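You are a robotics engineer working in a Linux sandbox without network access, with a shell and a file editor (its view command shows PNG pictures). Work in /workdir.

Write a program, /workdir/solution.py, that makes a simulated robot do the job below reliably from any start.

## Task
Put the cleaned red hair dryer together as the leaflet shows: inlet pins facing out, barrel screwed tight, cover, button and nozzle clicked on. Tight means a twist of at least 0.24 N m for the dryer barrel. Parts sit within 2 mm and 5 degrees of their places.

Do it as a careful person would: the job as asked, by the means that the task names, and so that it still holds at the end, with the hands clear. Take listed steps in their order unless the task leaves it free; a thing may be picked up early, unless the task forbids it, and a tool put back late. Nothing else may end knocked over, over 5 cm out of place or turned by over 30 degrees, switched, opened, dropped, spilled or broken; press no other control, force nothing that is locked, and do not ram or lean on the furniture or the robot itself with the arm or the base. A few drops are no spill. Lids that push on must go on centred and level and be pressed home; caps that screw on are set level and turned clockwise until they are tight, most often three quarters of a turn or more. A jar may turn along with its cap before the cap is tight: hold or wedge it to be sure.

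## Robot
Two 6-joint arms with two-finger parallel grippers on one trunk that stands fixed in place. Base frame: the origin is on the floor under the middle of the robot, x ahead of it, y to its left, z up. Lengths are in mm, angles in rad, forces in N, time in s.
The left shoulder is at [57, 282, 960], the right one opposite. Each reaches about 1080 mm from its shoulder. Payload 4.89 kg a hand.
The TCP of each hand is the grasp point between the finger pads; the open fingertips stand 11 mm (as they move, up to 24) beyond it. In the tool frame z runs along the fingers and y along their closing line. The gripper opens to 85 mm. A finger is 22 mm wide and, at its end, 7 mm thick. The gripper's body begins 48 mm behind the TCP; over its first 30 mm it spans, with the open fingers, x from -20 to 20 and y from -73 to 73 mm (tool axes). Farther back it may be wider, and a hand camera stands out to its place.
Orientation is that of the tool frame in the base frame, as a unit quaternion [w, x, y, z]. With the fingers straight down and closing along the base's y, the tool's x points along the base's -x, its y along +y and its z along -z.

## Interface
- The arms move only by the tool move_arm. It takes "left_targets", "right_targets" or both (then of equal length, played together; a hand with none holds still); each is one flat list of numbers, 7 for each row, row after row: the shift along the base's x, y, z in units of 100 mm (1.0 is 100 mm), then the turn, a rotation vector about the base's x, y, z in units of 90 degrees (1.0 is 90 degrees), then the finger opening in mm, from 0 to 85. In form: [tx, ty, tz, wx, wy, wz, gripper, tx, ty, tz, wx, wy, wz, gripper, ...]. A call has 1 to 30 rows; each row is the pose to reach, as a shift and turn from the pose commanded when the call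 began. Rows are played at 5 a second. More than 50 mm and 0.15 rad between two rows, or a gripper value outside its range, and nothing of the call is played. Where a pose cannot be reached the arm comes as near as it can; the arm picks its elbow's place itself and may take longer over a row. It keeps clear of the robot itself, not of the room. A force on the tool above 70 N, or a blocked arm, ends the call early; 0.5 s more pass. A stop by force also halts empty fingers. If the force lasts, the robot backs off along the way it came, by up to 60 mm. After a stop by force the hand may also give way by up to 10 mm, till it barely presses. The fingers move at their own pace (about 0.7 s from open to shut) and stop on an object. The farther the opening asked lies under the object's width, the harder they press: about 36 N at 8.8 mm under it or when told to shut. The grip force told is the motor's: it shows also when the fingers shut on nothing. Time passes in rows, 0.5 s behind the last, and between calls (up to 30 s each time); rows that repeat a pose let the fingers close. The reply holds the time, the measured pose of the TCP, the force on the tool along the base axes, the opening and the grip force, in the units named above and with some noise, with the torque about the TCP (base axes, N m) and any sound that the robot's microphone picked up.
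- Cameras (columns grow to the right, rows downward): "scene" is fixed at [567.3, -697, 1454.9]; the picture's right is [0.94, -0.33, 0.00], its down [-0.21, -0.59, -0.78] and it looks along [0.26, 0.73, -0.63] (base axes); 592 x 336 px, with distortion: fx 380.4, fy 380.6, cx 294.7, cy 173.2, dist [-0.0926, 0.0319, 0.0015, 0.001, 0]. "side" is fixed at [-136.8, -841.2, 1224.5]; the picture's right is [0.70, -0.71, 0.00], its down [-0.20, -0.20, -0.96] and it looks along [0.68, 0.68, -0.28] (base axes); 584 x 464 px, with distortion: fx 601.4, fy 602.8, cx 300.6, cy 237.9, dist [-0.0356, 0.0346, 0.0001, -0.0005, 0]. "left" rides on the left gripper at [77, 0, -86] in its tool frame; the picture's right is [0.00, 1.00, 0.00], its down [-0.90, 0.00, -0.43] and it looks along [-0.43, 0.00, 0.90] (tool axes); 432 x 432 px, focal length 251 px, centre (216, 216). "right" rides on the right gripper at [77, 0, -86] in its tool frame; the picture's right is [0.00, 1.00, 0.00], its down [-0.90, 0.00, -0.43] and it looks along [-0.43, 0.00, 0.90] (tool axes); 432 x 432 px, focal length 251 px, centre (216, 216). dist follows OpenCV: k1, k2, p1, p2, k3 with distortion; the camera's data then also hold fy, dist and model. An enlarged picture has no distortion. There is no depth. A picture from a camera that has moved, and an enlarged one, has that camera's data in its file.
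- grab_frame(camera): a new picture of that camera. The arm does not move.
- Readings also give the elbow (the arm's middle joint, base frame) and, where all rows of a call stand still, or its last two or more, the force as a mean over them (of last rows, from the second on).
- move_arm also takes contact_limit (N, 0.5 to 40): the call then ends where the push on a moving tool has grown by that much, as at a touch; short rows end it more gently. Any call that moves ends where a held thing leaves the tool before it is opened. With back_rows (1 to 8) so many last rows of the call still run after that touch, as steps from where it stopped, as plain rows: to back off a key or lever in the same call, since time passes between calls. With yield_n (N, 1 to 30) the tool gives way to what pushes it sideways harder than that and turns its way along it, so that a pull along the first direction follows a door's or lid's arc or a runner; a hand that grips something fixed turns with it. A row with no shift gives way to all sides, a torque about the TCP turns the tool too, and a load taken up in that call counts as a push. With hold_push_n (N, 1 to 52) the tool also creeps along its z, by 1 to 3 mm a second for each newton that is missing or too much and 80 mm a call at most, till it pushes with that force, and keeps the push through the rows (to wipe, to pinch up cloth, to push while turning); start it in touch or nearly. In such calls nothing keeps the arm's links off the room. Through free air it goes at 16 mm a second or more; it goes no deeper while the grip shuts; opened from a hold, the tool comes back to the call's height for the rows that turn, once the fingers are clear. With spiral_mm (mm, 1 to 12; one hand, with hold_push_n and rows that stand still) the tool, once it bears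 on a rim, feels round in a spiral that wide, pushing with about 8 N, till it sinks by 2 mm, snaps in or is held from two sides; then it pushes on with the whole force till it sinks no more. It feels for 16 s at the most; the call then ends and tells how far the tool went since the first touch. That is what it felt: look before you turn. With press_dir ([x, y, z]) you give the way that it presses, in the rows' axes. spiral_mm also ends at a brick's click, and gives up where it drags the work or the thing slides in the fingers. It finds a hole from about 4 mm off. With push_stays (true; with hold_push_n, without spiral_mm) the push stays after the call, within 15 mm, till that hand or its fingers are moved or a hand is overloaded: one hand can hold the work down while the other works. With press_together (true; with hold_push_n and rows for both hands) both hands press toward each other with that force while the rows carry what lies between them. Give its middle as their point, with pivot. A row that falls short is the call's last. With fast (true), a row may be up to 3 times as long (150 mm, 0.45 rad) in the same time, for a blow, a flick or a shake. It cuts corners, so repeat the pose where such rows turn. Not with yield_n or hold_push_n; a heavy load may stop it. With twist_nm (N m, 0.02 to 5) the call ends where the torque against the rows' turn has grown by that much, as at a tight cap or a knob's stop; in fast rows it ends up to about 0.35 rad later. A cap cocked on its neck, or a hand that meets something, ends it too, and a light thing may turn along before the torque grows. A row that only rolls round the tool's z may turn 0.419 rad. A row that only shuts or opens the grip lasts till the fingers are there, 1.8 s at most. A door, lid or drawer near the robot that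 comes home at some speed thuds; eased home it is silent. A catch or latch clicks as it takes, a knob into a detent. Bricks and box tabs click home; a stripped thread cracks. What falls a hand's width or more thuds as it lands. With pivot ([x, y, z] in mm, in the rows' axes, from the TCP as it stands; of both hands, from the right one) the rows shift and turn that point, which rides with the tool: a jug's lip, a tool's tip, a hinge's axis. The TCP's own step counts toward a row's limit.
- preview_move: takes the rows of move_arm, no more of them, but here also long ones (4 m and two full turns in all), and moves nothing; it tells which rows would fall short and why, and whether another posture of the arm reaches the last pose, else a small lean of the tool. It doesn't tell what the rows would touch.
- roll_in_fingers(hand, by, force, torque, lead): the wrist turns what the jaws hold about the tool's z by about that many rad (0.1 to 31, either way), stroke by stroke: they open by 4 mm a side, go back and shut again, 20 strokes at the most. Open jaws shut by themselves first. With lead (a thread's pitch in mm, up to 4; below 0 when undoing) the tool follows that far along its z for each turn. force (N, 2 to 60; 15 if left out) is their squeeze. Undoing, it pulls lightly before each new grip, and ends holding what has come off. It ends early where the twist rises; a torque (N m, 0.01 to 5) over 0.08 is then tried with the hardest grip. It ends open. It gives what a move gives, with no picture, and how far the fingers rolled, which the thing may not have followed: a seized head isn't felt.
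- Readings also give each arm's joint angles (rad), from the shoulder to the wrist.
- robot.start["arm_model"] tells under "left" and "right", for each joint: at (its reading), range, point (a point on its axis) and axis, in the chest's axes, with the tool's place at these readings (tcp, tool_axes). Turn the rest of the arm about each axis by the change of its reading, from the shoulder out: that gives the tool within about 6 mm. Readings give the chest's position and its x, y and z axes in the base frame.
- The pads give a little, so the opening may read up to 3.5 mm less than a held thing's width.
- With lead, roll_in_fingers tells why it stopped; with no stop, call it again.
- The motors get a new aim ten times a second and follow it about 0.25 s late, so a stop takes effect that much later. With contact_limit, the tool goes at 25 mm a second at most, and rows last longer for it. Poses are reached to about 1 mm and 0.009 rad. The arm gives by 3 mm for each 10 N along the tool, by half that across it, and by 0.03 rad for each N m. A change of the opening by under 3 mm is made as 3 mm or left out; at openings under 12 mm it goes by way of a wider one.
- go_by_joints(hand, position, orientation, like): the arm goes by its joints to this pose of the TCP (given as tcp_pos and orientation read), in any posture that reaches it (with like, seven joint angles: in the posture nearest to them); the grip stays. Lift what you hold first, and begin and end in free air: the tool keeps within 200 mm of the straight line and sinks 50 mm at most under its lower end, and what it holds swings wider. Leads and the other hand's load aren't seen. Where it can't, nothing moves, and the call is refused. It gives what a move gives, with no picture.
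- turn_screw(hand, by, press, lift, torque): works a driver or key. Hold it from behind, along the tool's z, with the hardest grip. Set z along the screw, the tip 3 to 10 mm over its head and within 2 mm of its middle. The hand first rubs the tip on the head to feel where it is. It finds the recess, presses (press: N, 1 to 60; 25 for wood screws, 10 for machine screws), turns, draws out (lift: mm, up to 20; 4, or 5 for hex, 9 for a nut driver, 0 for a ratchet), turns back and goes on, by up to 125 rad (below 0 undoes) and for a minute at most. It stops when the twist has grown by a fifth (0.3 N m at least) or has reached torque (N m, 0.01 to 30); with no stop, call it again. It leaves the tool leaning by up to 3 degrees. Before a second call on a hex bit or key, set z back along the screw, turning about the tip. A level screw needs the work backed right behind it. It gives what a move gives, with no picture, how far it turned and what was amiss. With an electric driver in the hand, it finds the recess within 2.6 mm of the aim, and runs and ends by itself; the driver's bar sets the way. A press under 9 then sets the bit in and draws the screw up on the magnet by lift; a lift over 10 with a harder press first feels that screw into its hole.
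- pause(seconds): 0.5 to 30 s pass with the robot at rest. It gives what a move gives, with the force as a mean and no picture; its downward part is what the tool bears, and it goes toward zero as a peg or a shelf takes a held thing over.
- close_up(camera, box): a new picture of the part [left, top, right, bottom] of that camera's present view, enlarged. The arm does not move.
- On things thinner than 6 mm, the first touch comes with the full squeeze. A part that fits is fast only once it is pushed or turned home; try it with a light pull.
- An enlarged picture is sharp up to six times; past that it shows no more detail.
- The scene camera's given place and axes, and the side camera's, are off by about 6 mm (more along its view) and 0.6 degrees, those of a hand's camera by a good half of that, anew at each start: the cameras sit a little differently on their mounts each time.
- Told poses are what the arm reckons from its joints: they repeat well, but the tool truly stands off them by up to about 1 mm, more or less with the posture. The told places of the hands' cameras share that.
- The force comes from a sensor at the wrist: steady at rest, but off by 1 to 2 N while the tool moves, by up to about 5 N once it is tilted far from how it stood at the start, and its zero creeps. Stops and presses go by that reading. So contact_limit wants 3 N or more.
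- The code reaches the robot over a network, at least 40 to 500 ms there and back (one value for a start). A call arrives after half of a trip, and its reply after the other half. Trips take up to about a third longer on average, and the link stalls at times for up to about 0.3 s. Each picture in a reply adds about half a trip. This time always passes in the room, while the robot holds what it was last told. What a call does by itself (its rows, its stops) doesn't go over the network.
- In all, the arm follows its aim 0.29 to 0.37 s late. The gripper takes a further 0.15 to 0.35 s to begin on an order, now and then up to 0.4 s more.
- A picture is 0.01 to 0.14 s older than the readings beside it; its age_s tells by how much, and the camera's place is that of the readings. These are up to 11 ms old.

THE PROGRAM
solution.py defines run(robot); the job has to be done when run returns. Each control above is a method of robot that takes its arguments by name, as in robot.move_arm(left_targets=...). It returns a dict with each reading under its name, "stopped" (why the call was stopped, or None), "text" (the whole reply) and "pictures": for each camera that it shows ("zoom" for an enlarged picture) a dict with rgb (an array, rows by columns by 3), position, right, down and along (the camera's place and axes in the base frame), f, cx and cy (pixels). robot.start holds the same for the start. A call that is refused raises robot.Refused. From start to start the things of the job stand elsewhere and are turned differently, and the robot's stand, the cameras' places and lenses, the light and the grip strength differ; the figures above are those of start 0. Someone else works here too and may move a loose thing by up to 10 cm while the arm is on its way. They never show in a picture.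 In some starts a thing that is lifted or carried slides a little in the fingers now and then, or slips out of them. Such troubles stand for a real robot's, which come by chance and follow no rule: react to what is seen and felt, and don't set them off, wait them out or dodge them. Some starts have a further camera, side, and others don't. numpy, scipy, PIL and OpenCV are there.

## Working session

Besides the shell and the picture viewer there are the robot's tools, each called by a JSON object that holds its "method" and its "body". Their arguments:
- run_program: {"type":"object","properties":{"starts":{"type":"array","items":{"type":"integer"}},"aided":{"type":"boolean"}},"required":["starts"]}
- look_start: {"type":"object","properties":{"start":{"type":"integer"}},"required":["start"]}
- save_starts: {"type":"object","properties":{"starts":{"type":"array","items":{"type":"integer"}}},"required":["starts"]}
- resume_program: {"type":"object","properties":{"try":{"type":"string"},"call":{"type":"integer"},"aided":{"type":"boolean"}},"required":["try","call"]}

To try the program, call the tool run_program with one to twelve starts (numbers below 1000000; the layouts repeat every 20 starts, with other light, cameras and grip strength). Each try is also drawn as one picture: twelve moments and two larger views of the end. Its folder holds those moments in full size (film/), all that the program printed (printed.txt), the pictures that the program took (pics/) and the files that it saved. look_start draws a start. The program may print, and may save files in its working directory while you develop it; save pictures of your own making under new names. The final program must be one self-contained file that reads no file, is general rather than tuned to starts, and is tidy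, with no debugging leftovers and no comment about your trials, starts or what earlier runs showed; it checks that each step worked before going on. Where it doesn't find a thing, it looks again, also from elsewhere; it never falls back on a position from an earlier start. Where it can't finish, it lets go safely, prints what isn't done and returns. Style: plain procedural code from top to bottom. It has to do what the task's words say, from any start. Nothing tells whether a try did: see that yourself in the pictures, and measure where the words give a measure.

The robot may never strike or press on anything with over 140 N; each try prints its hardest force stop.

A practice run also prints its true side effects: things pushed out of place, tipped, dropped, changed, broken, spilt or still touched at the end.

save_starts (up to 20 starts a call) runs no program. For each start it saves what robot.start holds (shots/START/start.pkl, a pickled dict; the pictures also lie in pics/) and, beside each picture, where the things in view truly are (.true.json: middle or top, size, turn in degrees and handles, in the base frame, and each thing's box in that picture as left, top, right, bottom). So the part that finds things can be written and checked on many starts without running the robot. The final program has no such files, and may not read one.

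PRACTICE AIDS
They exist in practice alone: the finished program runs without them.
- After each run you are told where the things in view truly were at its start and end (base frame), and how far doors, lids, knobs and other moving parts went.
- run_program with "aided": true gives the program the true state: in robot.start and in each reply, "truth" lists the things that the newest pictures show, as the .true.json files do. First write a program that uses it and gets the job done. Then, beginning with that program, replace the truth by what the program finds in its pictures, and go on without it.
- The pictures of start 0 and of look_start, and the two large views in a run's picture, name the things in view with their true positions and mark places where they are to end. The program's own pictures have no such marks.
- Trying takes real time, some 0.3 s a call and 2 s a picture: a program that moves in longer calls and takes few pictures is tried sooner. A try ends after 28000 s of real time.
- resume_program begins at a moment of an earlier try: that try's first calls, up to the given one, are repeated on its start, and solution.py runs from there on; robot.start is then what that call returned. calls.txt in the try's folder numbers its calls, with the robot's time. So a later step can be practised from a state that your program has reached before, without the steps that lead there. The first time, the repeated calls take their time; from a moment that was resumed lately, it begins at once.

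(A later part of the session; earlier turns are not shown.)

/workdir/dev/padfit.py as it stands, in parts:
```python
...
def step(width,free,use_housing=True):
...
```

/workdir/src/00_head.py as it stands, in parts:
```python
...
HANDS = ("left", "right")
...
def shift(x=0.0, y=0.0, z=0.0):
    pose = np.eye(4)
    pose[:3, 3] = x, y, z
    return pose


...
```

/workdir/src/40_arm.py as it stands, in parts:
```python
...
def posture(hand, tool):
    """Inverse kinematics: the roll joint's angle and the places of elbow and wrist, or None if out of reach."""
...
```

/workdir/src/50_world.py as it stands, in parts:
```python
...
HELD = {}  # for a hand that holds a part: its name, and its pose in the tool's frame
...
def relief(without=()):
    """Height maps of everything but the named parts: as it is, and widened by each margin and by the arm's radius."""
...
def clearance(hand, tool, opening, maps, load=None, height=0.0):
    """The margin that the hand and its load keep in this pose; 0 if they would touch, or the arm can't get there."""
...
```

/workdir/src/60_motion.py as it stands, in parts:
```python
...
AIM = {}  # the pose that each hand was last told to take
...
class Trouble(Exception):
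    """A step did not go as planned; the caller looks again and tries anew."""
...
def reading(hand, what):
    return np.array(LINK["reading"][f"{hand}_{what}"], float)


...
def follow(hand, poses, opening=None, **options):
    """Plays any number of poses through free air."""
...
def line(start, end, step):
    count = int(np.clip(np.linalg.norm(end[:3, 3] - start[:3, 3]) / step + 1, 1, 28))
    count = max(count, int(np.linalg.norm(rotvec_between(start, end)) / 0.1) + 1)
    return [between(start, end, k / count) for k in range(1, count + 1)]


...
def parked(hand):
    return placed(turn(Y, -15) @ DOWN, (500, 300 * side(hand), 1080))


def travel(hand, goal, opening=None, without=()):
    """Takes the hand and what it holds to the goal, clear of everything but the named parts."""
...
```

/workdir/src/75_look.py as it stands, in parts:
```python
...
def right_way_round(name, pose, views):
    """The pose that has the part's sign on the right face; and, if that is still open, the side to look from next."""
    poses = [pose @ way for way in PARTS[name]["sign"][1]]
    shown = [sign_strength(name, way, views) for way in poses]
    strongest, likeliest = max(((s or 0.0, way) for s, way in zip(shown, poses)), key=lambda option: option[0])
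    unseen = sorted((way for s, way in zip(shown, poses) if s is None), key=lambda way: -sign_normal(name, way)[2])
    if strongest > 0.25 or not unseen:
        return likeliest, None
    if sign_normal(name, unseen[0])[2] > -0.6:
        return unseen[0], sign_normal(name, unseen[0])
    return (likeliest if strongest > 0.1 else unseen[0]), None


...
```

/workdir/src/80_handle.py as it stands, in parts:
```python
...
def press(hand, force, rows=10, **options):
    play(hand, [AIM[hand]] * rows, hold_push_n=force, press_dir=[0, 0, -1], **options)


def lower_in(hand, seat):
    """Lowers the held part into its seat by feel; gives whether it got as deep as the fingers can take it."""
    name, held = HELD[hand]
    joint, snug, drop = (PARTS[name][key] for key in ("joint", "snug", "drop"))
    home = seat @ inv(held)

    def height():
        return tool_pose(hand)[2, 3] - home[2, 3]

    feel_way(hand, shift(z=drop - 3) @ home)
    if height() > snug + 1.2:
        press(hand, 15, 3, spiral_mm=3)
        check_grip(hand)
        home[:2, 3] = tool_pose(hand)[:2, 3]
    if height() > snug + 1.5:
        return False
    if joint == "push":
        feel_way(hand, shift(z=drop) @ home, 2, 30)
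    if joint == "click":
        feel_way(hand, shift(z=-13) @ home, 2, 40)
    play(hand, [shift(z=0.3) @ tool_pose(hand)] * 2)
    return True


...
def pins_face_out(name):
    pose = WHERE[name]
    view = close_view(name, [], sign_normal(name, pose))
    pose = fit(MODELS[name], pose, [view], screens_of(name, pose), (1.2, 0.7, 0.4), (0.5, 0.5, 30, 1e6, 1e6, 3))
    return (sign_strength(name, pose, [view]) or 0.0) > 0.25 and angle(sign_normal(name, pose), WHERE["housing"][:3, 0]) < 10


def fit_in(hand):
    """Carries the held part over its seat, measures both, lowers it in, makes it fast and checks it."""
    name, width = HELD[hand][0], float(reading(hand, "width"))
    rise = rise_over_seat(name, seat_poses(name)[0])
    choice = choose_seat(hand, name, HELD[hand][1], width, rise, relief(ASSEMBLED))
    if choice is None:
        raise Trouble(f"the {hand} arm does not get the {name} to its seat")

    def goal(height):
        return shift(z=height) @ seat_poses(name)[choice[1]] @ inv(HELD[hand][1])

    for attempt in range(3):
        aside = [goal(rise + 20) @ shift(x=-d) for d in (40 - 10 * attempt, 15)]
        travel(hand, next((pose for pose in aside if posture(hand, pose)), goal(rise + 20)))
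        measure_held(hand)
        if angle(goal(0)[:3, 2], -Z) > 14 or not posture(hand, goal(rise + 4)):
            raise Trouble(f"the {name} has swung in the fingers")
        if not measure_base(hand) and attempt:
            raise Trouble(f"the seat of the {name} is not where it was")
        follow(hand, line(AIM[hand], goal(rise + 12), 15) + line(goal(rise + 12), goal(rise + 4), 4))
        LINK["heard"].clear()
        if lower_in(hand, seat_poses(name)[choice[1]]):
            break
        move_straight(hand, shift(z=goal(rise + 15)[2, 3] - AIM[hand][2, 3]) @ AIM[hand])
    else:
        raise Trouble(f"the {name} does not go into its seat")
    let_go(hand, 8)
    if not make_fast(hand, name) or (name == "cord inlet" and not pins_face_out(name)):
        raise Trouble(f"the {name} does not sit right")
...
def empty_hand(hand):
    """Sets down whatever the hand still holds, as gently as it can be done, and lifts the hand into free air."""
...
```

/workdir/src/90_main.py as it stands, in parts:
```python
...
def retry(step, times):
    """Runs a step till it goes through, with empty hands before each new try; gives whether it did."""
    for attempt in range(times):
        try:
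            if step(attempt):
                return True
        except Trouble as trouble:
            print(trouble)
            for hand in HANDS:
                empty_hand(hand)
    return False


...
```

```bash
cd /workdir; cut -c1-170 runs/019_start124/printed.txt | head -120
```

```text
  5     4 calibrated left [2.08 3.86 3.77]
 10    10 calibrated right [-1.95 -3.51  0.12]
 16    16  search housing [787.2 124.3 751.1] z[ 0. -0.  1.] y-90.1 0.51
 20    26  find_housing sees [788.7 125.  750.8] z[-0.  0.  1.] y-90.1 0.57
 20    26 housing [788.7 125.  750.8] z[-0.  0.  1.] y-90.1
 20    26 survey 0
 51    47 search dryer barrel [912.3  30.6 749.6] z[0.01 0.   1.  ] y-3.2 0.51
 51    47 search handle cover [662.1 -92.5 739.4] z[-0.05  0.01  1.  ] y81.2 0.58
 51    47 search lint filter [690.6 190.  739.2] z[ 0.01 -0.01  1.  ] y-1.3 0.72
 51    47 search fan switch [ 854.3 -322.2  739.9] z[ 0.01 -0.    1.  ] y-2.5 0.58
 51    47 search heat switch [ 783.9 -101.2  751.2] z[-0.  0.  1.] y0.9 0.64
 51    47 search dryer nozzle [ 819.1 -164.2  751.7] z[-0.  0.  1.] y10.0 0.71
 51    47 search dryer motor [818.2 214.4 751. ] z[0. 0. 1.] y-1.4 0.62
 51    47 search heater coil [922.  235.  749.9] z[0.01 0.   1.  ] y-14.0 0.53
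 51    47 search heat sleeve [937.8 153.9 749.6] z[0.01 0.   1.  ] y1.2 0.7
 51    47 search front grille [937.  -63.4 751.1] z[0.01 0.   1.  ] y2.0 0.55
 51    47 search hair guard [781.6 382.4 753.4] z[-0.   -0.01  1.  ] y-1.3 0.64
 51    47 search fan wheel [958.4 383.  750. ] z[ 0.42 -0.    0.91] y18.7 0.53
 51    47 search cord inlet [ 933.3 -247.7  751.7] z[ 0.   -0.01  1.  ] y166.7 0.76
 51    47 search cool button [ 775.3 -315.8  738.3] z[-0.05 -0.01  1.  ] y-14.7 0.4
 51    47 == cord inlet
 55    86  pose cord inlet [ 933.  -248.5  751.9] z[ 0. -0.  1.] y166.0 0.8
 55    86  sign [-0.97  0.24  0.  ] 0.04
 55    86  sign [ 0. -0.  1.] 0.039
 58    97  pose cord inlet [ 933.  -248.3  751.8] z[ 0. -0.  1.] y166.1 0.78
 58    97  sign [-0.97  0.24  0.  ] 0.052
 58    97  sign [ 0. -0.  1.] 0.046
 60   103  pose cord inlet [ 933.  -248.4  751.8] z[ 0. -0.  1.] y166.1 0.81
 60   103  sign [-0.97  0.24  0.  ] 0.051
 60   103  sign [ 0. -0.  1.] 0.044
 63   112  pose cord inlet [ 933.  -248.5  751.8] z[ 0. -0.  1.] y166.0 0.81
 63   112  sign [-0.97  0.24  0.  ] 0.044
 63   112  sign [ 0. -0.  1.] 0.04
 63   112  take cord inlet right w 28 open 42 tool [ 929.6 -247.6  784.5] z[ 0.17 -0.04 -0.98] y166.0 rest 0 cost 0.2
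 66   123   take sees [ 933.  -248.4  751.7] z[ 0. -0.  1.] y-14.0 0.69
 68   126   feel 4.0 short -0.3  F [ 0.8 -0.5  0.4]
 70   130  stand down
 71   130   held [ 2.3 -0.  32.1] z[-0.14  0.   -0.99] y-179.9 moved [-0.1 -0.  -0.3] 2.1 sure 0.66 w 27.9
 74   141   held [ 1.9  0.  32.3] z[-0.13 -0.   -0.99] y179.9 moved [-0.4  0.   0.3] 0.8 sure 0.62 w 27.9
 75   143   feel 4.0 short 4.7 [  68.65 -113.19  -10.29] F [ 0.2 -0.3  0.6]
 77   147 == cord inlet
 82   161  pose cord inlet [674.2  56.5 739.6] z[0. 0. 1.] y19.6 0.8
 82   161  sign [-0.94 -0.33  0.  ] 0.03
 82   161  sign [0. 0. 1.] 0.036
 85   174  pose cord inlet [674.1  56.6 739.7] z[0. 0. 1.] y19.8 0.79
 85   174  sign [ 0.94  0.34 -0.  ] 0.407
 85   174  sign [-0.94 -0.34  0.  ] 0.029
 85   174  sign [0. 0. 1.] 0.029
 85   174  take cord inlet left w 28 open 42 tool [674.1  56.6 782.7] z[-0. -0. -1.] y-160.2 rest None cost 0.4
 89   188   take sees [673.9  56.5 739.6] z[ 0. -0.  1.] y19.9 0.72
 91   191   feel 4.0 short -0.3  F [ 0.5 -0.3  0.6]
 96   204  held [ 0.1  0.  43.6] z[-0.03 -0.   -1.  ] y-180.0 moved [-0.1  0.   0.8] 1.9 sure 0.67 w 27.9
 97   204  measure_base sees [789.2 124.7 750.9] z[0. 0. 1.] y-90.2 0.57
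 99   209  feel 4.0 short 3.3 [145.98   0.23  12.25] F [1.5 0.6 1.1]
104   216   feel 4.0 short 4.6  F [0.9 0.2 1.1]
105   217  touch 0 excess -0.38
108   227  sign [ 0.01 -1.   -0.  ] 0.533
108   227 == fan switch
112   239  pose fan switch [ 854.2 -322.5  739.8] z[0. 0. 1.] y-2.9 0.67
112   239  take fan switch right w 24 open 38 tool [ 854.3 -319.   772.6] z[-0.01 -0.17 -0.98] y87.1 rest 0 cost 0.8
116   254   take sees [ 854.  -322.5  739.8] z[-0.  0.  1.] y-2.5 0.7
118   259   feel 4.0 short 0.1  F [0.4 0.3 0.6]
120   263  stand down
121   263   held [ 1.8  0.  32.8] z[-0.17  0.   -0.99] y89.8 moved [ 0.2  0.  -0.4] 0.2 sure 0.61 w 23.9
124   275   held [ 1.8  0.  32.9] z[-0.17  0.   -0.99] y90.0 moved [-0.   0.   0.1] 0.1 sure 0.61 w 23.9
125   278   feel 4.0 short 4.3 [  68.13 -114.41  -10.78] F [ 0.  -0.5  1.4]
127   282 == fan switch
132   296  pose fan switch [673.9  57.  738.9] z[ 0. -0.  1.] y120.0 0.73
132   296  take fan switch left w 28 open 42 tool [673.9  57.  781.9] z[-0.  0. -1.] y120.0 rest None cost 0.4
135   304   take sees [674.   57.1 739.1] z[ 0. -0.  1.] y119.7 0.71
137   307   feel 4.0 short -0.5  F [ 1.1  0.  -0.1]
142   318  held [ 0.4  0.2 41.9] z[-0.   -0.01 -1.  ] y-0.3 moved [ 1.   0.2 -0.8] 0.3 sure 0.6 w 27.9
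143   318  measure_base sees [789.7 125.  751.1] z[-0. -0.  1.] y-90.3 0.51
145   323  feel 4.0 short 3.6 [111.79   0.34  12.63] F [1.1 0.4 0.1]
150   332   feel 4.0 short 4.7  F [0.4 0.5 0.3]
151   333  touch 0 excess -0.27
151   333 == heat switch
156   346  pose dryer nozzle [ 819.2 -164.4  751.7] z[ 0. -0.  1.] y9.7 0.74
160   354  pose heat switch [ 784.1 -101.5  751.5] z[ 0. -0.  1.] y0.6 0.73
164   365  pose dryer nozzle [ 819.  -164.4  751.9] z[0. 0. 1.] y9.7 0.73
164   365  take dryer nozzle right w 56.4 open 70.4 tool [ 819.  -164.4  787.8] z[-0. -0. -1.] y-170.3 rest 0 cost 0.6
167   374   take sees [ 819.  -164.4  751.9] z[0. 0. 1.] y9.7 0.68
169   378   feel 4.0 short 0.1  F [ 0.3  0.2 -0.3]
171   381  stand down
172   381   held [-0.1  0.  35.6] z[ 0. -0. -1.] y-179.9 moved [ 0.1  0.  -0.6] 0.2 sure 0.58 w 56.0
175   391   held [-0.1  0.  35.7] z[ 0. -0. -1.] y-179.8 moved [-0.  0.  0.] 0.0 sure 0.56 w 56.0
176   395   feel 4.0 short 4.4 [  68.43 -114.13  -10.99] F [ 0.3 -0.5  1.1]
178   398 == heat switch
182   407  pose heat switch [ 784.  -101.2  751.9] z[0. 0. 1.] y0.6 0.76
182   407  take heat switch right w 28 open 42 tool [ 784.  -101.2  794.9] z[-0. -0. -1.] y-179.4 rest None cost 0.3
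185   417   take sees [ 784.1 -101.3  752.1] z[-0. -0.  1.] y0.5 0.69
187   420   feel 4.0 short -0.1  F [ 0.1 -0.2  0.1]
the right arm was stopped: stopped in row 6 (right hand): the force on the tool changed by as much as was asked; the commanded pose now lies on the row's line, as far alo
191   432 empty right True 27.9
192   434  stand down
193   434   held [ 0.6 -0.  42.5] z[-0.  0. -1.] y-179.8 moved [ 0.7 -0.  -0.7] 0.1 sure 0.64 w 27.9
196   442   held [ 0.3 -0.2 43. ] z[-0.  0. -1.] y-179.4 moved [-0.3 -0.1  0.6] 0.2 sure 0.57 w 27.9
197   445   feel 4.0 short 4.2 [   0.57 -150.61  -11.15] F [ 0.5 -0.1 -0.2]
199   448 == heat switch
204   462  pose heat switch [637.9 125.3 739.4] z[ 0. -0.  1.] y60.2 0.7
204   462  take heat switch right w 28 open 42 tool [637.9 125.3 782.4] z[-0.  0. -1.] y-119.8 rest None cost 0.4
208   476   take sees [638.8 125.1 740.7] z[ 0.01 -0.    1.  ] y61.3 0.64
210   480   feel 4.0 short -0.1  F [ 0.4 -0.2  0.3]
the right arm was stopped: stopped in row 6 (right hand): the force on the tool changed by as much as was asked; the commanded pose now lies on the row's line, as far alo
214   490 empty right True 27.9
215   491  stand down
216   491   held [ 0.4 -0.1 42.8] z[ 0.  0. -1.] y179.5 moved [ 0.1 -0.1 -0.4] 0.2 sure 0.62 w 27.9
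219   499   held [ 0.1 -0.2 43.4] z[ 0.    0.01 -1.  ] y-179.9 moved [-0.3 -0.1  0.6] 0.3 sure 0.56 w 27.9
220   502   feel 4.0 short 4.5 [   0.48 -150.35  -10.91] F [ 0.8 -0.3  0.3]
222   506 == heat switch
227   520  pose heat switch [638.4 125.6 739. ] z[ 0. -0.  1.] y60.2 0.69
227   520  take heat switch right w 28 open 42 tool [638.4 125.6 782. ] z[-0.  0. -1.] y-119.8 rest None cost 0.4
231   533   take sees [639.1 125.6 739.6] z[ 0.01 -0.    1.  ] y60.4 0.65
233   537   feel 4.0 short -0.5  F [ 0.9 -0.3  0.2]
the right arm was stopped: stopped in row 6 (right hand): the force on the tool changed by as much as was asked; the commanded pose now lies on the row's line, as far alo
237   548 empty right True 27.9
238   549  stand down
239   549   held [ 0.5 -0.1 41.7] z[ 0.  0. -1.] y-179.9 moved [ 0.5 -0.1 -1.1] 0.4 sure 0.62 w 27.9
242   557   held [ 0.2 -0.3 42.3] z[ 0.    0.01 -1.  ] y-179.4 moved [-0.3 -0.2  0.5] 0.3 sure 0.55 w 27.9
243   560   feel 4.0 short 4.4 [   0.34 -149.91  -10.97] F [0.3 0.1 0.9]
```

```bash
cd /workdir; cat src/55_search.py
```

```text
# ---------------------------------------------------------------- searching pictures for things

# log(red / green) and log(blue / green), each with how far it may be off, and the lightness against the surroundings
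COLOURS = dict(red=(0.76, 0.25, -0.32, 0.22, -3, 3), green=(-0.47, 0.2, -0.44, 0.2, -3, 3),
               blue=(-0.33, 0.22, 0.27, 0.25, -3, 3), yellow=(0.23, 0.18, -1.02, 0.35, -3, 3),
               black=(0.06, 0.16, -0.14, 0.25, -3, -0.6), grey=(0.06, 0.14, -0.14, 0.2, -0.9, -0.1),
               tan=(0.16, 0.13, -0.29, 0.16, -1.0, -0.35), white=(0.03, 0.11, -0.07, 0.13, 0.05, 3),
               paper=(0.02, 0.15, -0.07, 0.15, -0.3, 3))
DIRECTIONS, MARGIN, TILE, TILE_STEP = 8, 200, 48, 3


def colour_layers(view, pixel):
    """For each colour, how well each pixel goes with it; pixel is the size of one on the table."""
    logs, scale = np.log(cv2.GaussianBlur(view["rgb"], (0, 0), 1.0) + 8), min(1.0, pixel / 2.5)
    grey = cv2.resize(view["rgb"].mean(2).astype(np.uint8), None, fx=scale, fy=scale, interpolation=cv2.INTER_AREA)
    light = logs.mean(2) - np.log(cv2.resize(cv2.medianBlur(grey, 71), logs.shape[1::-1]).astype(np.float32) + 8)
    u, v = logs[..., 0] - logs[..., 1], logs[..., 2] - logs[..., 1]
    return {name: np.exp(-0.5 * (((u - u0) / du) ** 2 + ((v - v0) / dv) ** 2) ** 2
                         - 0.5 * ((light - np.clip(light, dark, bright)) / 0.2) ** 2)
            for name, (u0, du, v0, dv, dark, bright) in COLOURS.items()}


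def cloth_mask(yellow, pixel):
    """The pixels of yellow patches too large to be a part."""
    mask = cv2.morphologyEx((yellow > 0.3).astype(np.uint8), cv2.MORPH_CLOSE, disc(9 / pixel))
    _, labels, stats, _ = cv2.connectedComponentsWithStats(cv2.morphologyEx(mask, cv2.MORPH_OPEN, disc(6 / pixel)))
    return ((labels > 0) & (stats[labels, cv2.CC_STAT_AREA] > (60 / pixel) ** 2)).astype(np.uint8)


def unexplained(view, known):
    """The pixels that show neither the gripper, nor the cloth, nor any of the known (model, pose) pairs."""
    mask = 1 - view["cloth"]
    for model, pose in list(view["screens"]) + list(known):
        corners = apply(pose, model["faces"])
        corners = corners[apply(inv(view["eye"]), corners)[..., 2].min(1) > 15]
        for triangle in pixels(view, corners).astype(np.int32):
            cv2.fillConvexPoly(mask, triangle, 0)
    return cv2.erode(mask, np.ones((5, 5), np.uint8))


def evidence(view, known):
    """Layers that tell for each pixel: is an edge of each direction near, has it each colour, is it unexplained."""
    if "layers" not in view:
        pixel = (view["eye"][2, 3] - ROOM["table"]) / max(0.5, -view["eye"][2, 2]) / view["f"]
        near = disc(CELL * max(1, 2.2 / pixel))
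        edges = []
        for a in np.arange(DIRECTIONS) * np.pi / DIRECTIONS:
            along, across = (np.linalg.norm(view["gx"] * np.cos(b) + view["gy"] * np.sin(b), axis=2)
                             for b in (a, a + np.pi / 2))
            clean = np.maximum(0, across - 1.5 * along - 1.5 * view["grain"]).astype(np.float32)
            edges.append(cv2.GaussianBlur(cv2.dilate(clean / (clean + 0.03), near), (0, 0), 1.0))
        colours = colour_layers(view, pixel)
        view["cloth"] = cloth_mask(colours["yellow"], pixel)
        view["layers"] = (255 * np.array(edges + list(colours.values()) + [np.ones_like(edges[0])])).astype(np.uint8)
    view["unexplained"] = unexplained(view, known)
    return np.pad(view["layers"] * view["unexplained"], ((0, 0), (MARGIN, MARGIN), (MARGIN, MARGIN)))


@lru_cache(None)
def aspect(name, direction):
    """An even choice of what shows of a model from a direction: edge points, their tangents, skin points, colours."""
    model, eye = MODELS[name], unit(direction) * 2000
    edge = outline(model, np.eye(4), eye)
    length = np.cumsum(model["length"][edge] * np.linalg.norm(np.cross(model["tangents"][edge], unit(eye)), axis=1))
    edge = edge[np.searchsorted(length, (np.arange(64) + 0.5) / 64 * length[-1])]
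    facing = np.maximum(0, model["skin_normals"] @ unit(eye))
    skin = np.random.default_rng(0).choice(len(facing), 200, p=facing / facing.sum())
    skin = np.resize(skin[~hidden(model, eye, model["skin"][skin] + 0.3 * model["skin_normals"][skin])], 20)
    colours = [list(COLOURS).index(colour) for colour in model["skin_colours"][skin]]
    return np.concatenate([model["points"][edge], model["skin"][skin]]), model["tangents"][edge], colours


def tile_scores(name, poses, offsets, views, layers):
    """How well the model goes with the pictures in each of the poses, shifted by each of the offsets."""
    sums = np.zeros((4, len(poses), len(offsets)), np.float32)
    middle = apply(poses[0], MODELS[name]["corners"].mean(0))
    for view, stack in zip(views, layers):
        if not in_picture(view, pixels(view, middle), -25):
            continue
        toward = np.round(3.5 * unit(view["eye"][:3, 3] - middle) @ poses[:, :3, :3]).astype(int)
        points, tangents, colours = (np.array(a) for a in zip(*[aspect(name, tuple(d)) for d in toward]))
        turned = poses[:, :3, :3].transpose(0, 2, 1)
        points = points @ turned + poses[:, None, :3, 3]
        uv = pixels(view, points)
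        run = pixels(view, points[:, :64] + tangents @ turned) - uv[:, :64]
        direction = np.round(np.arctan2(run[..., 1], run[..., 0]) * DIRECTIONS / np.pi).astype(int) % DIRECTIONS
        plane, row = stack[0].size, stack.shape[2]
        at = np.clip(uv + MARGIN, 0, row - 1).astype(int) @ (1, row)
        steps = np.round(pixels(view, middle + offsets) - pixels(view, middle)).astype(int) @ (1, row)
        lookups = (at[:, :64] + plane * direction, at[:, :64:4] + plane * (len(stack) - 1),
                   at[:, 64:] + plane * (DIRECTIONS + colours), at[:, 64::2] + plane * (len(stack) - 1))
        for total, index in zip(sums, lookups):
            total += stack.take(index[..., None] + steps, mode="clip").sum(1, np.uint16) / (255 * index.shape[1])
    return sums[0] / (sums[1] + 0.5) * np.minimum(1, sums[2] / (sums[3] + 0.1))


@lru_cache(None)
def resting_turns(name):
    """The model in all its ways of resting and at close headings, centred over the origin with its foot at zero."""
    model, poses = MODELS[name], []
    for rest in PARTS[name]["rests"] if name in PARTS else [np.eye(4)]:
        corners = apply(rest, model["corners"])
        middle = (corners.min(0) + corners.max(0)) / 2
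        span = PARTS[name]["repeat"] if name in PARTS and abs(rest[2, 2]) > 0.99 else 360
        count = int(np.radians(span) * max(20, np.linalg.norm((corners - middle)[:, :2], axis=1).max()) / 7) + 1
        poses += [turn(Z, k * span / count) @ shift(-middle[0], -middle[1], -corners[:, 2].min()) @ rest
                  for k in range(count)]
    return np.array(poses)


def tile_poses(name, spot):
    """The poses that a thing may have near a spot: on the table, on the board, or leaning on the board's edge."""
    turns, on_table = resting_turns(name), shift(spot[0], spot[1], ROOM["table"])
    if name == "housing":
        return shift(z=BOARD_THICKNESS) @ on_table @ turns
    if name == "leaflet":
        return on_table @ turns[turns[:, :3, 0] @ WHERE["board"][:3, 1] > 0.9]
    beyond = board_distance(spot)
    heights = [0] * int(beyond.max() > -TILE / 2) + [BOARD_THICKNESS] * int(beyond.max() < TILE / 2)
    poses = [shift(z=height) @ on_table @ turns for height in heights]
    for k in (0, 1):
        if -TILE * 0.7 < beyond[k] < TILE * 1.2 and beyond[1 - k] < TILE:
            outward = WHERE["board"][:3, k] * np.sign(apply(inv(WHERE["board"]), spot)[k] - BOARD_MIDDLE[k])
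            upright = turns[turns[:, 2, 2] > 0.99]
            poses += [shift(z=7) @ on_table @ turn(np.cross(Z, outward), lean) @ upright for lean in (12, 23)]
    return np.concatenate(poses)


def likely_spots(name, views, layers):
    """The middles of those tiles of the table where the pictures show edges and the thing's main colour."""
    model = MODELS[name]
    colour = max(COLOURS, key=lambda c: np.sum(model["skin_colours"] == c))
    spots = grid_points()[::int(TILE / CELL), ::int(TILE / CELL)].reshape(-1, 3) + (ROOM["table"] + 20) * Z
    found, seen = np.zeros((2, len(spots)))
    for view, stack in zip(views, layers):
        uv = pixels(view, spots)
        size = TILE * view["f"] / np.linalg.norm(spots - view["eye"][:3, 3], axis=1)
        edges = np.sort(stack[:DIRECTIONS], axis=0)[-1] > 110
        sums = cv2.integral((edges & (stack[DIRECTIONS + list(COLOURS).index(colour)] > 110)).astype(np.uint8))
        (u0, v0), (u1, v1) = (np.clip(uv.T + MARGIN + sign * 0.75 * size, 0, len(edges)).astype(int) for sign in (-1, 1))
        found += in_picture(view, uv, -20) * (sums[v1, u1] - sums[v0, u1] - sums[v1, u0] + sums[v0, u0]) / size ** 2
        seen += in_picture(view, uv, 10)
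    return spots[found > 0.02 * np.maximum(seen, 1)]


def colour_match(name, pose, views, others):
    """The share of the model's visible skin that has its colour in the pictures, and is not taken by other things."""
    matches = [0.0]
    for view in views:
        toward = np.round(3.5 * unit(apply(inv(pose), view["eye"][:3, 3]))).astype(int)
        points, _, colours = aspect(name, tuple(toward))
        points = apply(pose, points[64:])
        shows = ~screened(view, points, others)
        u, v = pixels(view, points[shows]).astype(int).T
        matches += list(view["layers"][DIRECTIONS + np.array(colours)[shows], v, u] * (0.3 + 0.7 * view["unexplained"][v, u]))
    return np.mean(matches) / 255


def in_place(without=()):
    """The (model, pose) pairs of the things whose places are known."""
    return [(MODELS[name], pose) for name, pose in WHERE.items() if name not in without]


def screens_of(name, pose):
    """Those other things that are near enough to hide some of the named one."""
    middle = middle_of(name, pose)
    return [(model, at) for model, at in in_place([name])
            if np.linalg.norm((apply(at, model["corners"]) - middle)[:, :2], axis=1).min() < 110]


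def rated(name, pose, views, width=0.9):
    """A score from 0 to 1 for a pose: do edges and colours go with the pictures, and does it rest on the ground?"""
    model, others = MODELS[name], screens_of(name, pose)
    score = agreement(model, pose, views, others, width) * colour_match(name, pose, views, others) ** 0.5
    if name in PARTS:
        score /= 1 + (off_ground(model, pose) / 8) ** 4
    return score * (1 if pose[2, 2] > 0.8 else 0.9 if pose[2, 2] > -0.7 else 0.7)


def search(name, views, around=None, reach=60.0, avoid=(), tries=10):
    """The likeliest pose of a thing in the pictures, and its score; within reach of a point, off the places to avoid."""
    model, layers = MODELS[name], [evidence(view, in_place([name])) for view in views]
    steps = np.arange(TILE_STEP - TILE, TILE, 2 * TILE_STEP) / 2
    offsets = np.array([(x, y, 0) for x in steps for y in steps])
    taken = relief([name])[0] > ROOM["table"] + 45 if "board" in WHERE else np.zeros(GRID_SIZE, bool)
    hits = []
    for spot in likely_spots(name, views, layers):
        free = ~taken[cells(spot + offsets)]
        for place in avoid:
            free &= np.linalg.norm((spot + offsets - place)[:, :2], axis=1) > 15
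        if free.any() and (around is None or np.linalg.norm((spot - around)[:2]) < reach):
            poses = tile_poses(name, spot)
            scores = tile_scores(name, poses, offsets, views, layers) * free
            ways = np.round(poses[:, 2, :3] / 1.5) @ (1, 3, 9)
            for way in np.unique(ways):
                hits += [(scores[k].max(), way, shift(*offsets[scores[k].argmax()]) @ poses[k])
                         for k in np.argsort(-scores.max(1) * (ways == way))[:2]]
    best, tried = (None, 0.0), []
    for score, way, pose in sorted(hits, key=lambda hit: -hit[0] * (1.15 if hit[1] == 9 else 1)):
        middle = apply(pose, model["corners"].mean(0))
        if len(tried) == tries or score < 0.8 * best[1]:
            break
        if sum(w == way and np.linalg.norm(middle - m) < 20 for w, m in tried) < (3 if way == 9 else 2):
            tried.append((way, middle))
            near = [view for view in views if in_picture(view, pixels(view, middle), -10)]
            pose = fit(model, pose, near, screens_of(name, pose), (2.5, 1.6, 1.1, 0.8), (0.02, 0.02, 8, 3, 3, 0.02))
            best = max(best, (pose, rated(name, pose, near)), key=lambda option: option[1])
    return best


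def cloth_heights(views):
    """The heights of what the pictures show as a large yellow heap, for each cell of the table."""
    points = grid_points()[::3, ::3]
    heights = np.zeros(points.shape[:2], np.float32)
    for height in range(0, 150, 10):
        shown, seen = np.zeros((2, *heights.shape))
        for view in views:
            uv = pixels(view, points + (ROOM["table"] + height) * Z)
            shown += sample(view["cloth"], uv) * in_picture(view, uv)
            seen += in_picture(view, uv)
        heights[(shown > 0) & (shown == seen)] = ROOM["table"] + height + 10
    return cv2.dilate(cv2.resize(heights, GRID_SIZE[::-1], interpolation=cv2.INTER_NEAREST), disc(6))


def map_room(views):
    """Measures the board and the leaflet, and notes the heights of all that must be left alone."""
    board, housing = MODELS["board"], in_place(["board"])
    WHERE["board"] = placed(levelled(fit(board, WHERE["housing"], views, housing, (3, 3, 2, 1.2, 0.7), FLAT)),
                            WHERE["housing"][:3, 3])
    for view in views:  # from so far off, each picture is a little out of line with the others
        view["eye"] = WHERE["board"] @ inv(fit(board, WHERE["board"], [view], housing, (3, 2, 1), FLAT)) @ view["eye"]
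    points = grid_points()
    ROOM["fixed"] = ground(points).astype(np.float32)
    behind_board = apply(WHERE["board"], (*BOARD_MIDDLE + (0, BOARD_HALF[1] + 100), 0))
    sheet, score = search("leaflet", views, behind_board, 200)
    if score < 0.2:
        raise Trouble("the leaflet is not seen")
    WHERE["sheet"] = sheet
    along, across, _ = (apply(inv(WHERE["board"]), points) - (*BOARD_MIDDLE, 0)).transpose(2, 0, 1)
    ROOM["fixed"] = np.maximum(ROOM["fixed"], cloth_heights(views))
    ROOM["fixed"][along < -BOARD_HALF[0] - TO_WALL] = 2000
    ROOM["fixed"][across < -BOARD_HALF[1] - TO_TABLE_EDGE] -= 50
```

```bash
cd /workdir; cut -c1-150 runs/019_start127/printed.txt | sed -n 3,110p | grep -v "held\|feel 4"
```

```text
 16    20  search housing [791.6  75.6 750.8] z[ 0.01 -0.    1.  ] y-92.3 0.29
 20    33  find_housing sees [789.5  75.4 751.1] z[-0.  0.  1.] y-90.0 0.54
 20    33 housing [789.5  75.4 751.1] z[-0.  0.  1.] y-90.0
 20    33 survey 0
 51    63 search dryer barrel [958.1  -6.6 789.2] z[-0.99  0.06 -0.14] y-27.1 0.54
 51    63 search handle cover [ 824.9 -220.   751.7] z[0. 0. 1.] y-90.0 0.73
 51    63 search lint filter [694.6 180.2 743.9] z[0.01 0.03 1.  ] y-0.8 0.52
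 51    63 search fan switch [ 908.3 -347.9  739.3] z[-0.02 -0.01  1.  ] y128.8 0.55
 51    63 search heat switch [ 704.9 -198.9  740.2] z[-0.01 -0.01  1.  ] y64.7 0.6
 51    63 search dryer nozzle [ 972.4 -315.5  745.6] z[ 0.26 -0.08  0.96] y80.5 0.72
 51    63 search dryer motor [928.6 252.  750.8] z[ 0. -0.  1.] y-1.5 0.45
 51    63 search heater coil [944.3 141.1 751.6] z[-0.01 -0.02  1.  ] y8.1 0.43
 51    63 search heat sleeve [913.3  72.6 749.8] z[ 0. -0.  1.] y0.8 0.7
 51    63 search front grille [ 899.1 -102.7  751. ] z[ 0.01 -0.    1.  ] y1.6 0.61
 51    63 search hair guard [801.  312.  752.8] z[0.12 0.02 0.99] y2.5 0.44
 51    63 search fan wheel [890.  420.2 760. ] z[-0.03 -0.02 -1.  ] y-158.0 0.32
 51    63 search cord inlet [ 667.9 -260.   740.5] z[-0.05 -0.    1.  ] y-6.4 0.76
 51    63 search cool button [ 802.2 -372.   746.2] z[-0.95  0.28 -0.09] y-14.9 0.37
 51    63 == cord inlet
 55   103  pose cord inlet [ 667.  -260.3  739.4] z[ 0. -0.  1.] y-6.5 0.76
 55   103  sign [-0.99  0.11  0.  ] 0.455
 55   103  sign [ 0. -0.  1.] 0.039
 55   103  take cord inlet right w 28 open 42 tool [ 667.  -260.3  782.4] z[-0.  0. -1.] y173.5 rest None cost 0.3
 58   112   take sees [ 667.1 -260.3  739.4] z[ 0. -0.  1.] y173.5 0.68
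 66   129  measure_base sees [790.1  74.4 751.5] z[0. 0. 1.] y-90.0 0.54
 74   145  touch 0 excess -0.23
 76   149  sign [ 0.01 -1.   -0.  ] 0.59
 76   149 == fan switch
 80   159  pose fan switch [ 907.9 -348.3  739.7] z[0. 0. 1.] y128.1 0.72
 80   159  take fan switch right w 28 open 37.0 tool [ 907.9 -348.3  782.7] z[-0. -0. -1.] y128.1 rest None cost 1.0
 83   166   take sees [ 907.8 -348.2  739.6] z[ 0. -0.  1.] y128.0 0.69
 92   185  measure_base sees [790.   74.2 751.9] z[-0. -0.  1.] y-90.1 0.56
100   203  touch 0 excess -0.24
100   203 == heat switch
104   211  pose heat switch [ 704.9 -199.3  740. ] z[0. 0. 1.] y64.3 0.75
104   211  take heat switch right w 28 open 42 tool [ 704.9 -199.3  783. ] z[-0. -0. -1.] y-115.7 rest None cost 0.5
107   219   take sees [ 705.  -199.4  740. ] z[0. 0. 1.] y64.6 0.72
the right arm was stopped: stopped in row 4 (right hand): the force on the tool changed by as much as was asked; the commanded pose now lies on the ro
113   234 empty right True 28.0
114   236  stand down
121   253 == heat switch
125   260  pose heat switch [679.7 -15.3 739.6] z[ 0. -0.  1.] y20.0 0.71
125   260  take heat switch right w 28 open 42 tool [679.7 -15.3 782.6] z[-0.  0. -1.] y-160.0 rest None cost 0.3
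128   270   take sees [679.6 -15.1 739.5] z[0. 0. 1.] y19.9 0.73
the right arm was stopped: stopped in row 4 (right hand): the force on the tool changed by as much as was asked; the commanded pose now lies on the ro
134   286 empty right True 28.0
135   287  stand down
142   305 == heat switch
146   312  pose heat switch [679.6 -14.6 739.7] z[ 0. -0.  1.] y20.5 0.7
146   312  take heat switch right w 28 open 42 tool [679.6 -14.6 782.7] z[-0.  0. -1.] y-159.5 rest None cost 0.3
149   320   take sees [679.6 -14.6 739.7] z[ 0. -0.  1.] y20.4 0.74
the right arm was stopped: stopped in row 4 (right hand): the force on the tool changed by as much as was asked; the commanded pose now lies on the ro
155   336 empty right True 28.0
156   338  stand down
163   355 == heat switch
167   363  pose heat switch [679.9 -14.6 739.2] z[0. 0. 1.] y19.1 0.67
167   363  take heat switch right w 28 open 42 tool [679.9 -14.6 782.2] z[-0. -0. -1.] y-160.9 rest None cost 0.3
170   372   take sees [680.  -14.8 739.4] z[0. 0. 1.] y19.5 0.73
the right arm was stopped: stopped in row 4 (right hand): the force on the tool changed by as much as was asked; the commanded pose now lies on the ro
176   388 empty right True 28.0
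177   390  stand down
184   407 == heat switch
188   414  pose heat switch [679.9 -15.  739.8] z[ 0. -0.  1.] y20.4 0.73
188   414  take heat switch right w 28 open 42 tool [679.9 -15.  782.8] z[-0.  0. -1.] y-159.6 rest None cost 0.3
191   422   take sees [679.8 -15.  739.7] z[ 0. -0.  1.] y20.3 0.74
the right arm was stopped: stopped in row 4 (right hand): the force on the tool changed by as much as was asked; the commanded pose now lies on the ro
197   438 empty right True 28.0
198   440  stand down
205   457 == heat switch
209   464  pose heat switch [680.  -14.8 739.6] z[ 0. -0.  1.] y20.4 0.7
209   464  take heat switch right w 28 open 42 tool [680.  -14.8 782.6] z[-0.  0. -1.] y-159.6 rest None cost 0.3
212   472   take sees [679.8 -14.7 739.6] z[ 0. -0.  1.] y20.1 0.74
the right arm was stopped: stopped in row 4 (right hand): the force on the tool changed by as much as was asked; the commanded pose now lies on the ro
218   488 empty right True 28.0
219   490  stand down
226   507 == heat switch
```

```bash
cd /workdir; python3 - <<'E'
import re
p='src/80_handle.py'; s=open(p).read()
s=s.replace('''def fit_in(hand):
''','''def hover_pose(hand, over, aside):
    """A pose near the given one from which the camera sees the seat past the held part, with a clear way back."""
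    maps, width = relief(), float(reading(hand, "width"))
    for back, up in product((aside, 15, 0), (0, 15, 30)):
        above = shift(z=up) @ over
        way = line(above, above @ shift(x=-back), 10)
        if all(clearance(hand, pose, width, maps, HELD[hand], 6) >= 4 for pose in way):
            return way[-1]
    raise Trouble(f"the {hand} hand has no room over the seat of the {HELD[hand][0]}")


def fit_in(hand):
''')
s=s.replace('''        aside = [goal(rise + 20) @ shift(x=-d) for d in (40 - 10 * attempt, 15)]
        travel(hand, next((pose for pose in aside if posture(hand, pose)), goal(rise + 20)))
''','''        travel(hand, hover_pose(hand, goal(rise + 20), 40 - 10 * attempt))
''')
s=s.replace('''        follow(hand, line(AIM[hand], goal(rise + 12), 15) + line(goal(rise + 12), goal(rise + 4), 4))
''','''        over = goal(max(rise + 12, AIM[hand][2, 3] - goal(0)[2, 3]))
        follow(hand, line(AIM[hand], over, 15) + line(over, goal(rise + 4), 6))
''')
s=s.replace('''    if height() > snug + 1.2:
        press(hand, 15, 3, spiral_mm=3)''','''    if height() > snug + 1.5:
        press(hand, 15, 3, spiral_mm=3)''')
open(p,'w').write(s)
p='src/90_main.py'; s=open(p).read()
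s=s.replace('''    for attempt in range(times):
        try:
            if step(attempt):
                return True
        except Trouble as trouble:
            print(trouble)
            for hand in HANDS:
                empty_hand(hand)
    return False
''','''    troubled = False
    for attempt in range(times):
        try:
            for hand in HANDS if troubled else ():
                empty_hand(hand)
            troubled = False
            if step(attempt):
                return True
        except Trouble as trouble:
            print(trouble)
            troubled = True
    return False
''')
s=s.replace('''    for hand in HANDS:
        travel(hand, parked(hand), 85)
''','''    for hand in HANDS:
        empty_hand(hand)
        travel(hand, parked(hand), 85)
''')
open(p,'w').write(s)
p='src/75_look.py'; s=open(p).read()
s=s.replace("if strongest > 0.25 or not unseen","if strongest > 0.2 or not unseen")
open(p,'w').write(s)
p='src/80_handle.py'; s=open(p).read()
s=s.replace("or 0.0) > 0.25 and angle","or 0.0) > 0.2 and angle")
open(p,'w').write(s)
E
cat dev/mk.sh; dev/mk.sh src/*.py dev/log.py; python3 -c "import solution"
```

```text
#!/bin/bash
cd /workdir; cat "$@" > solution.py; python3 -m py_compile solution.py
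```

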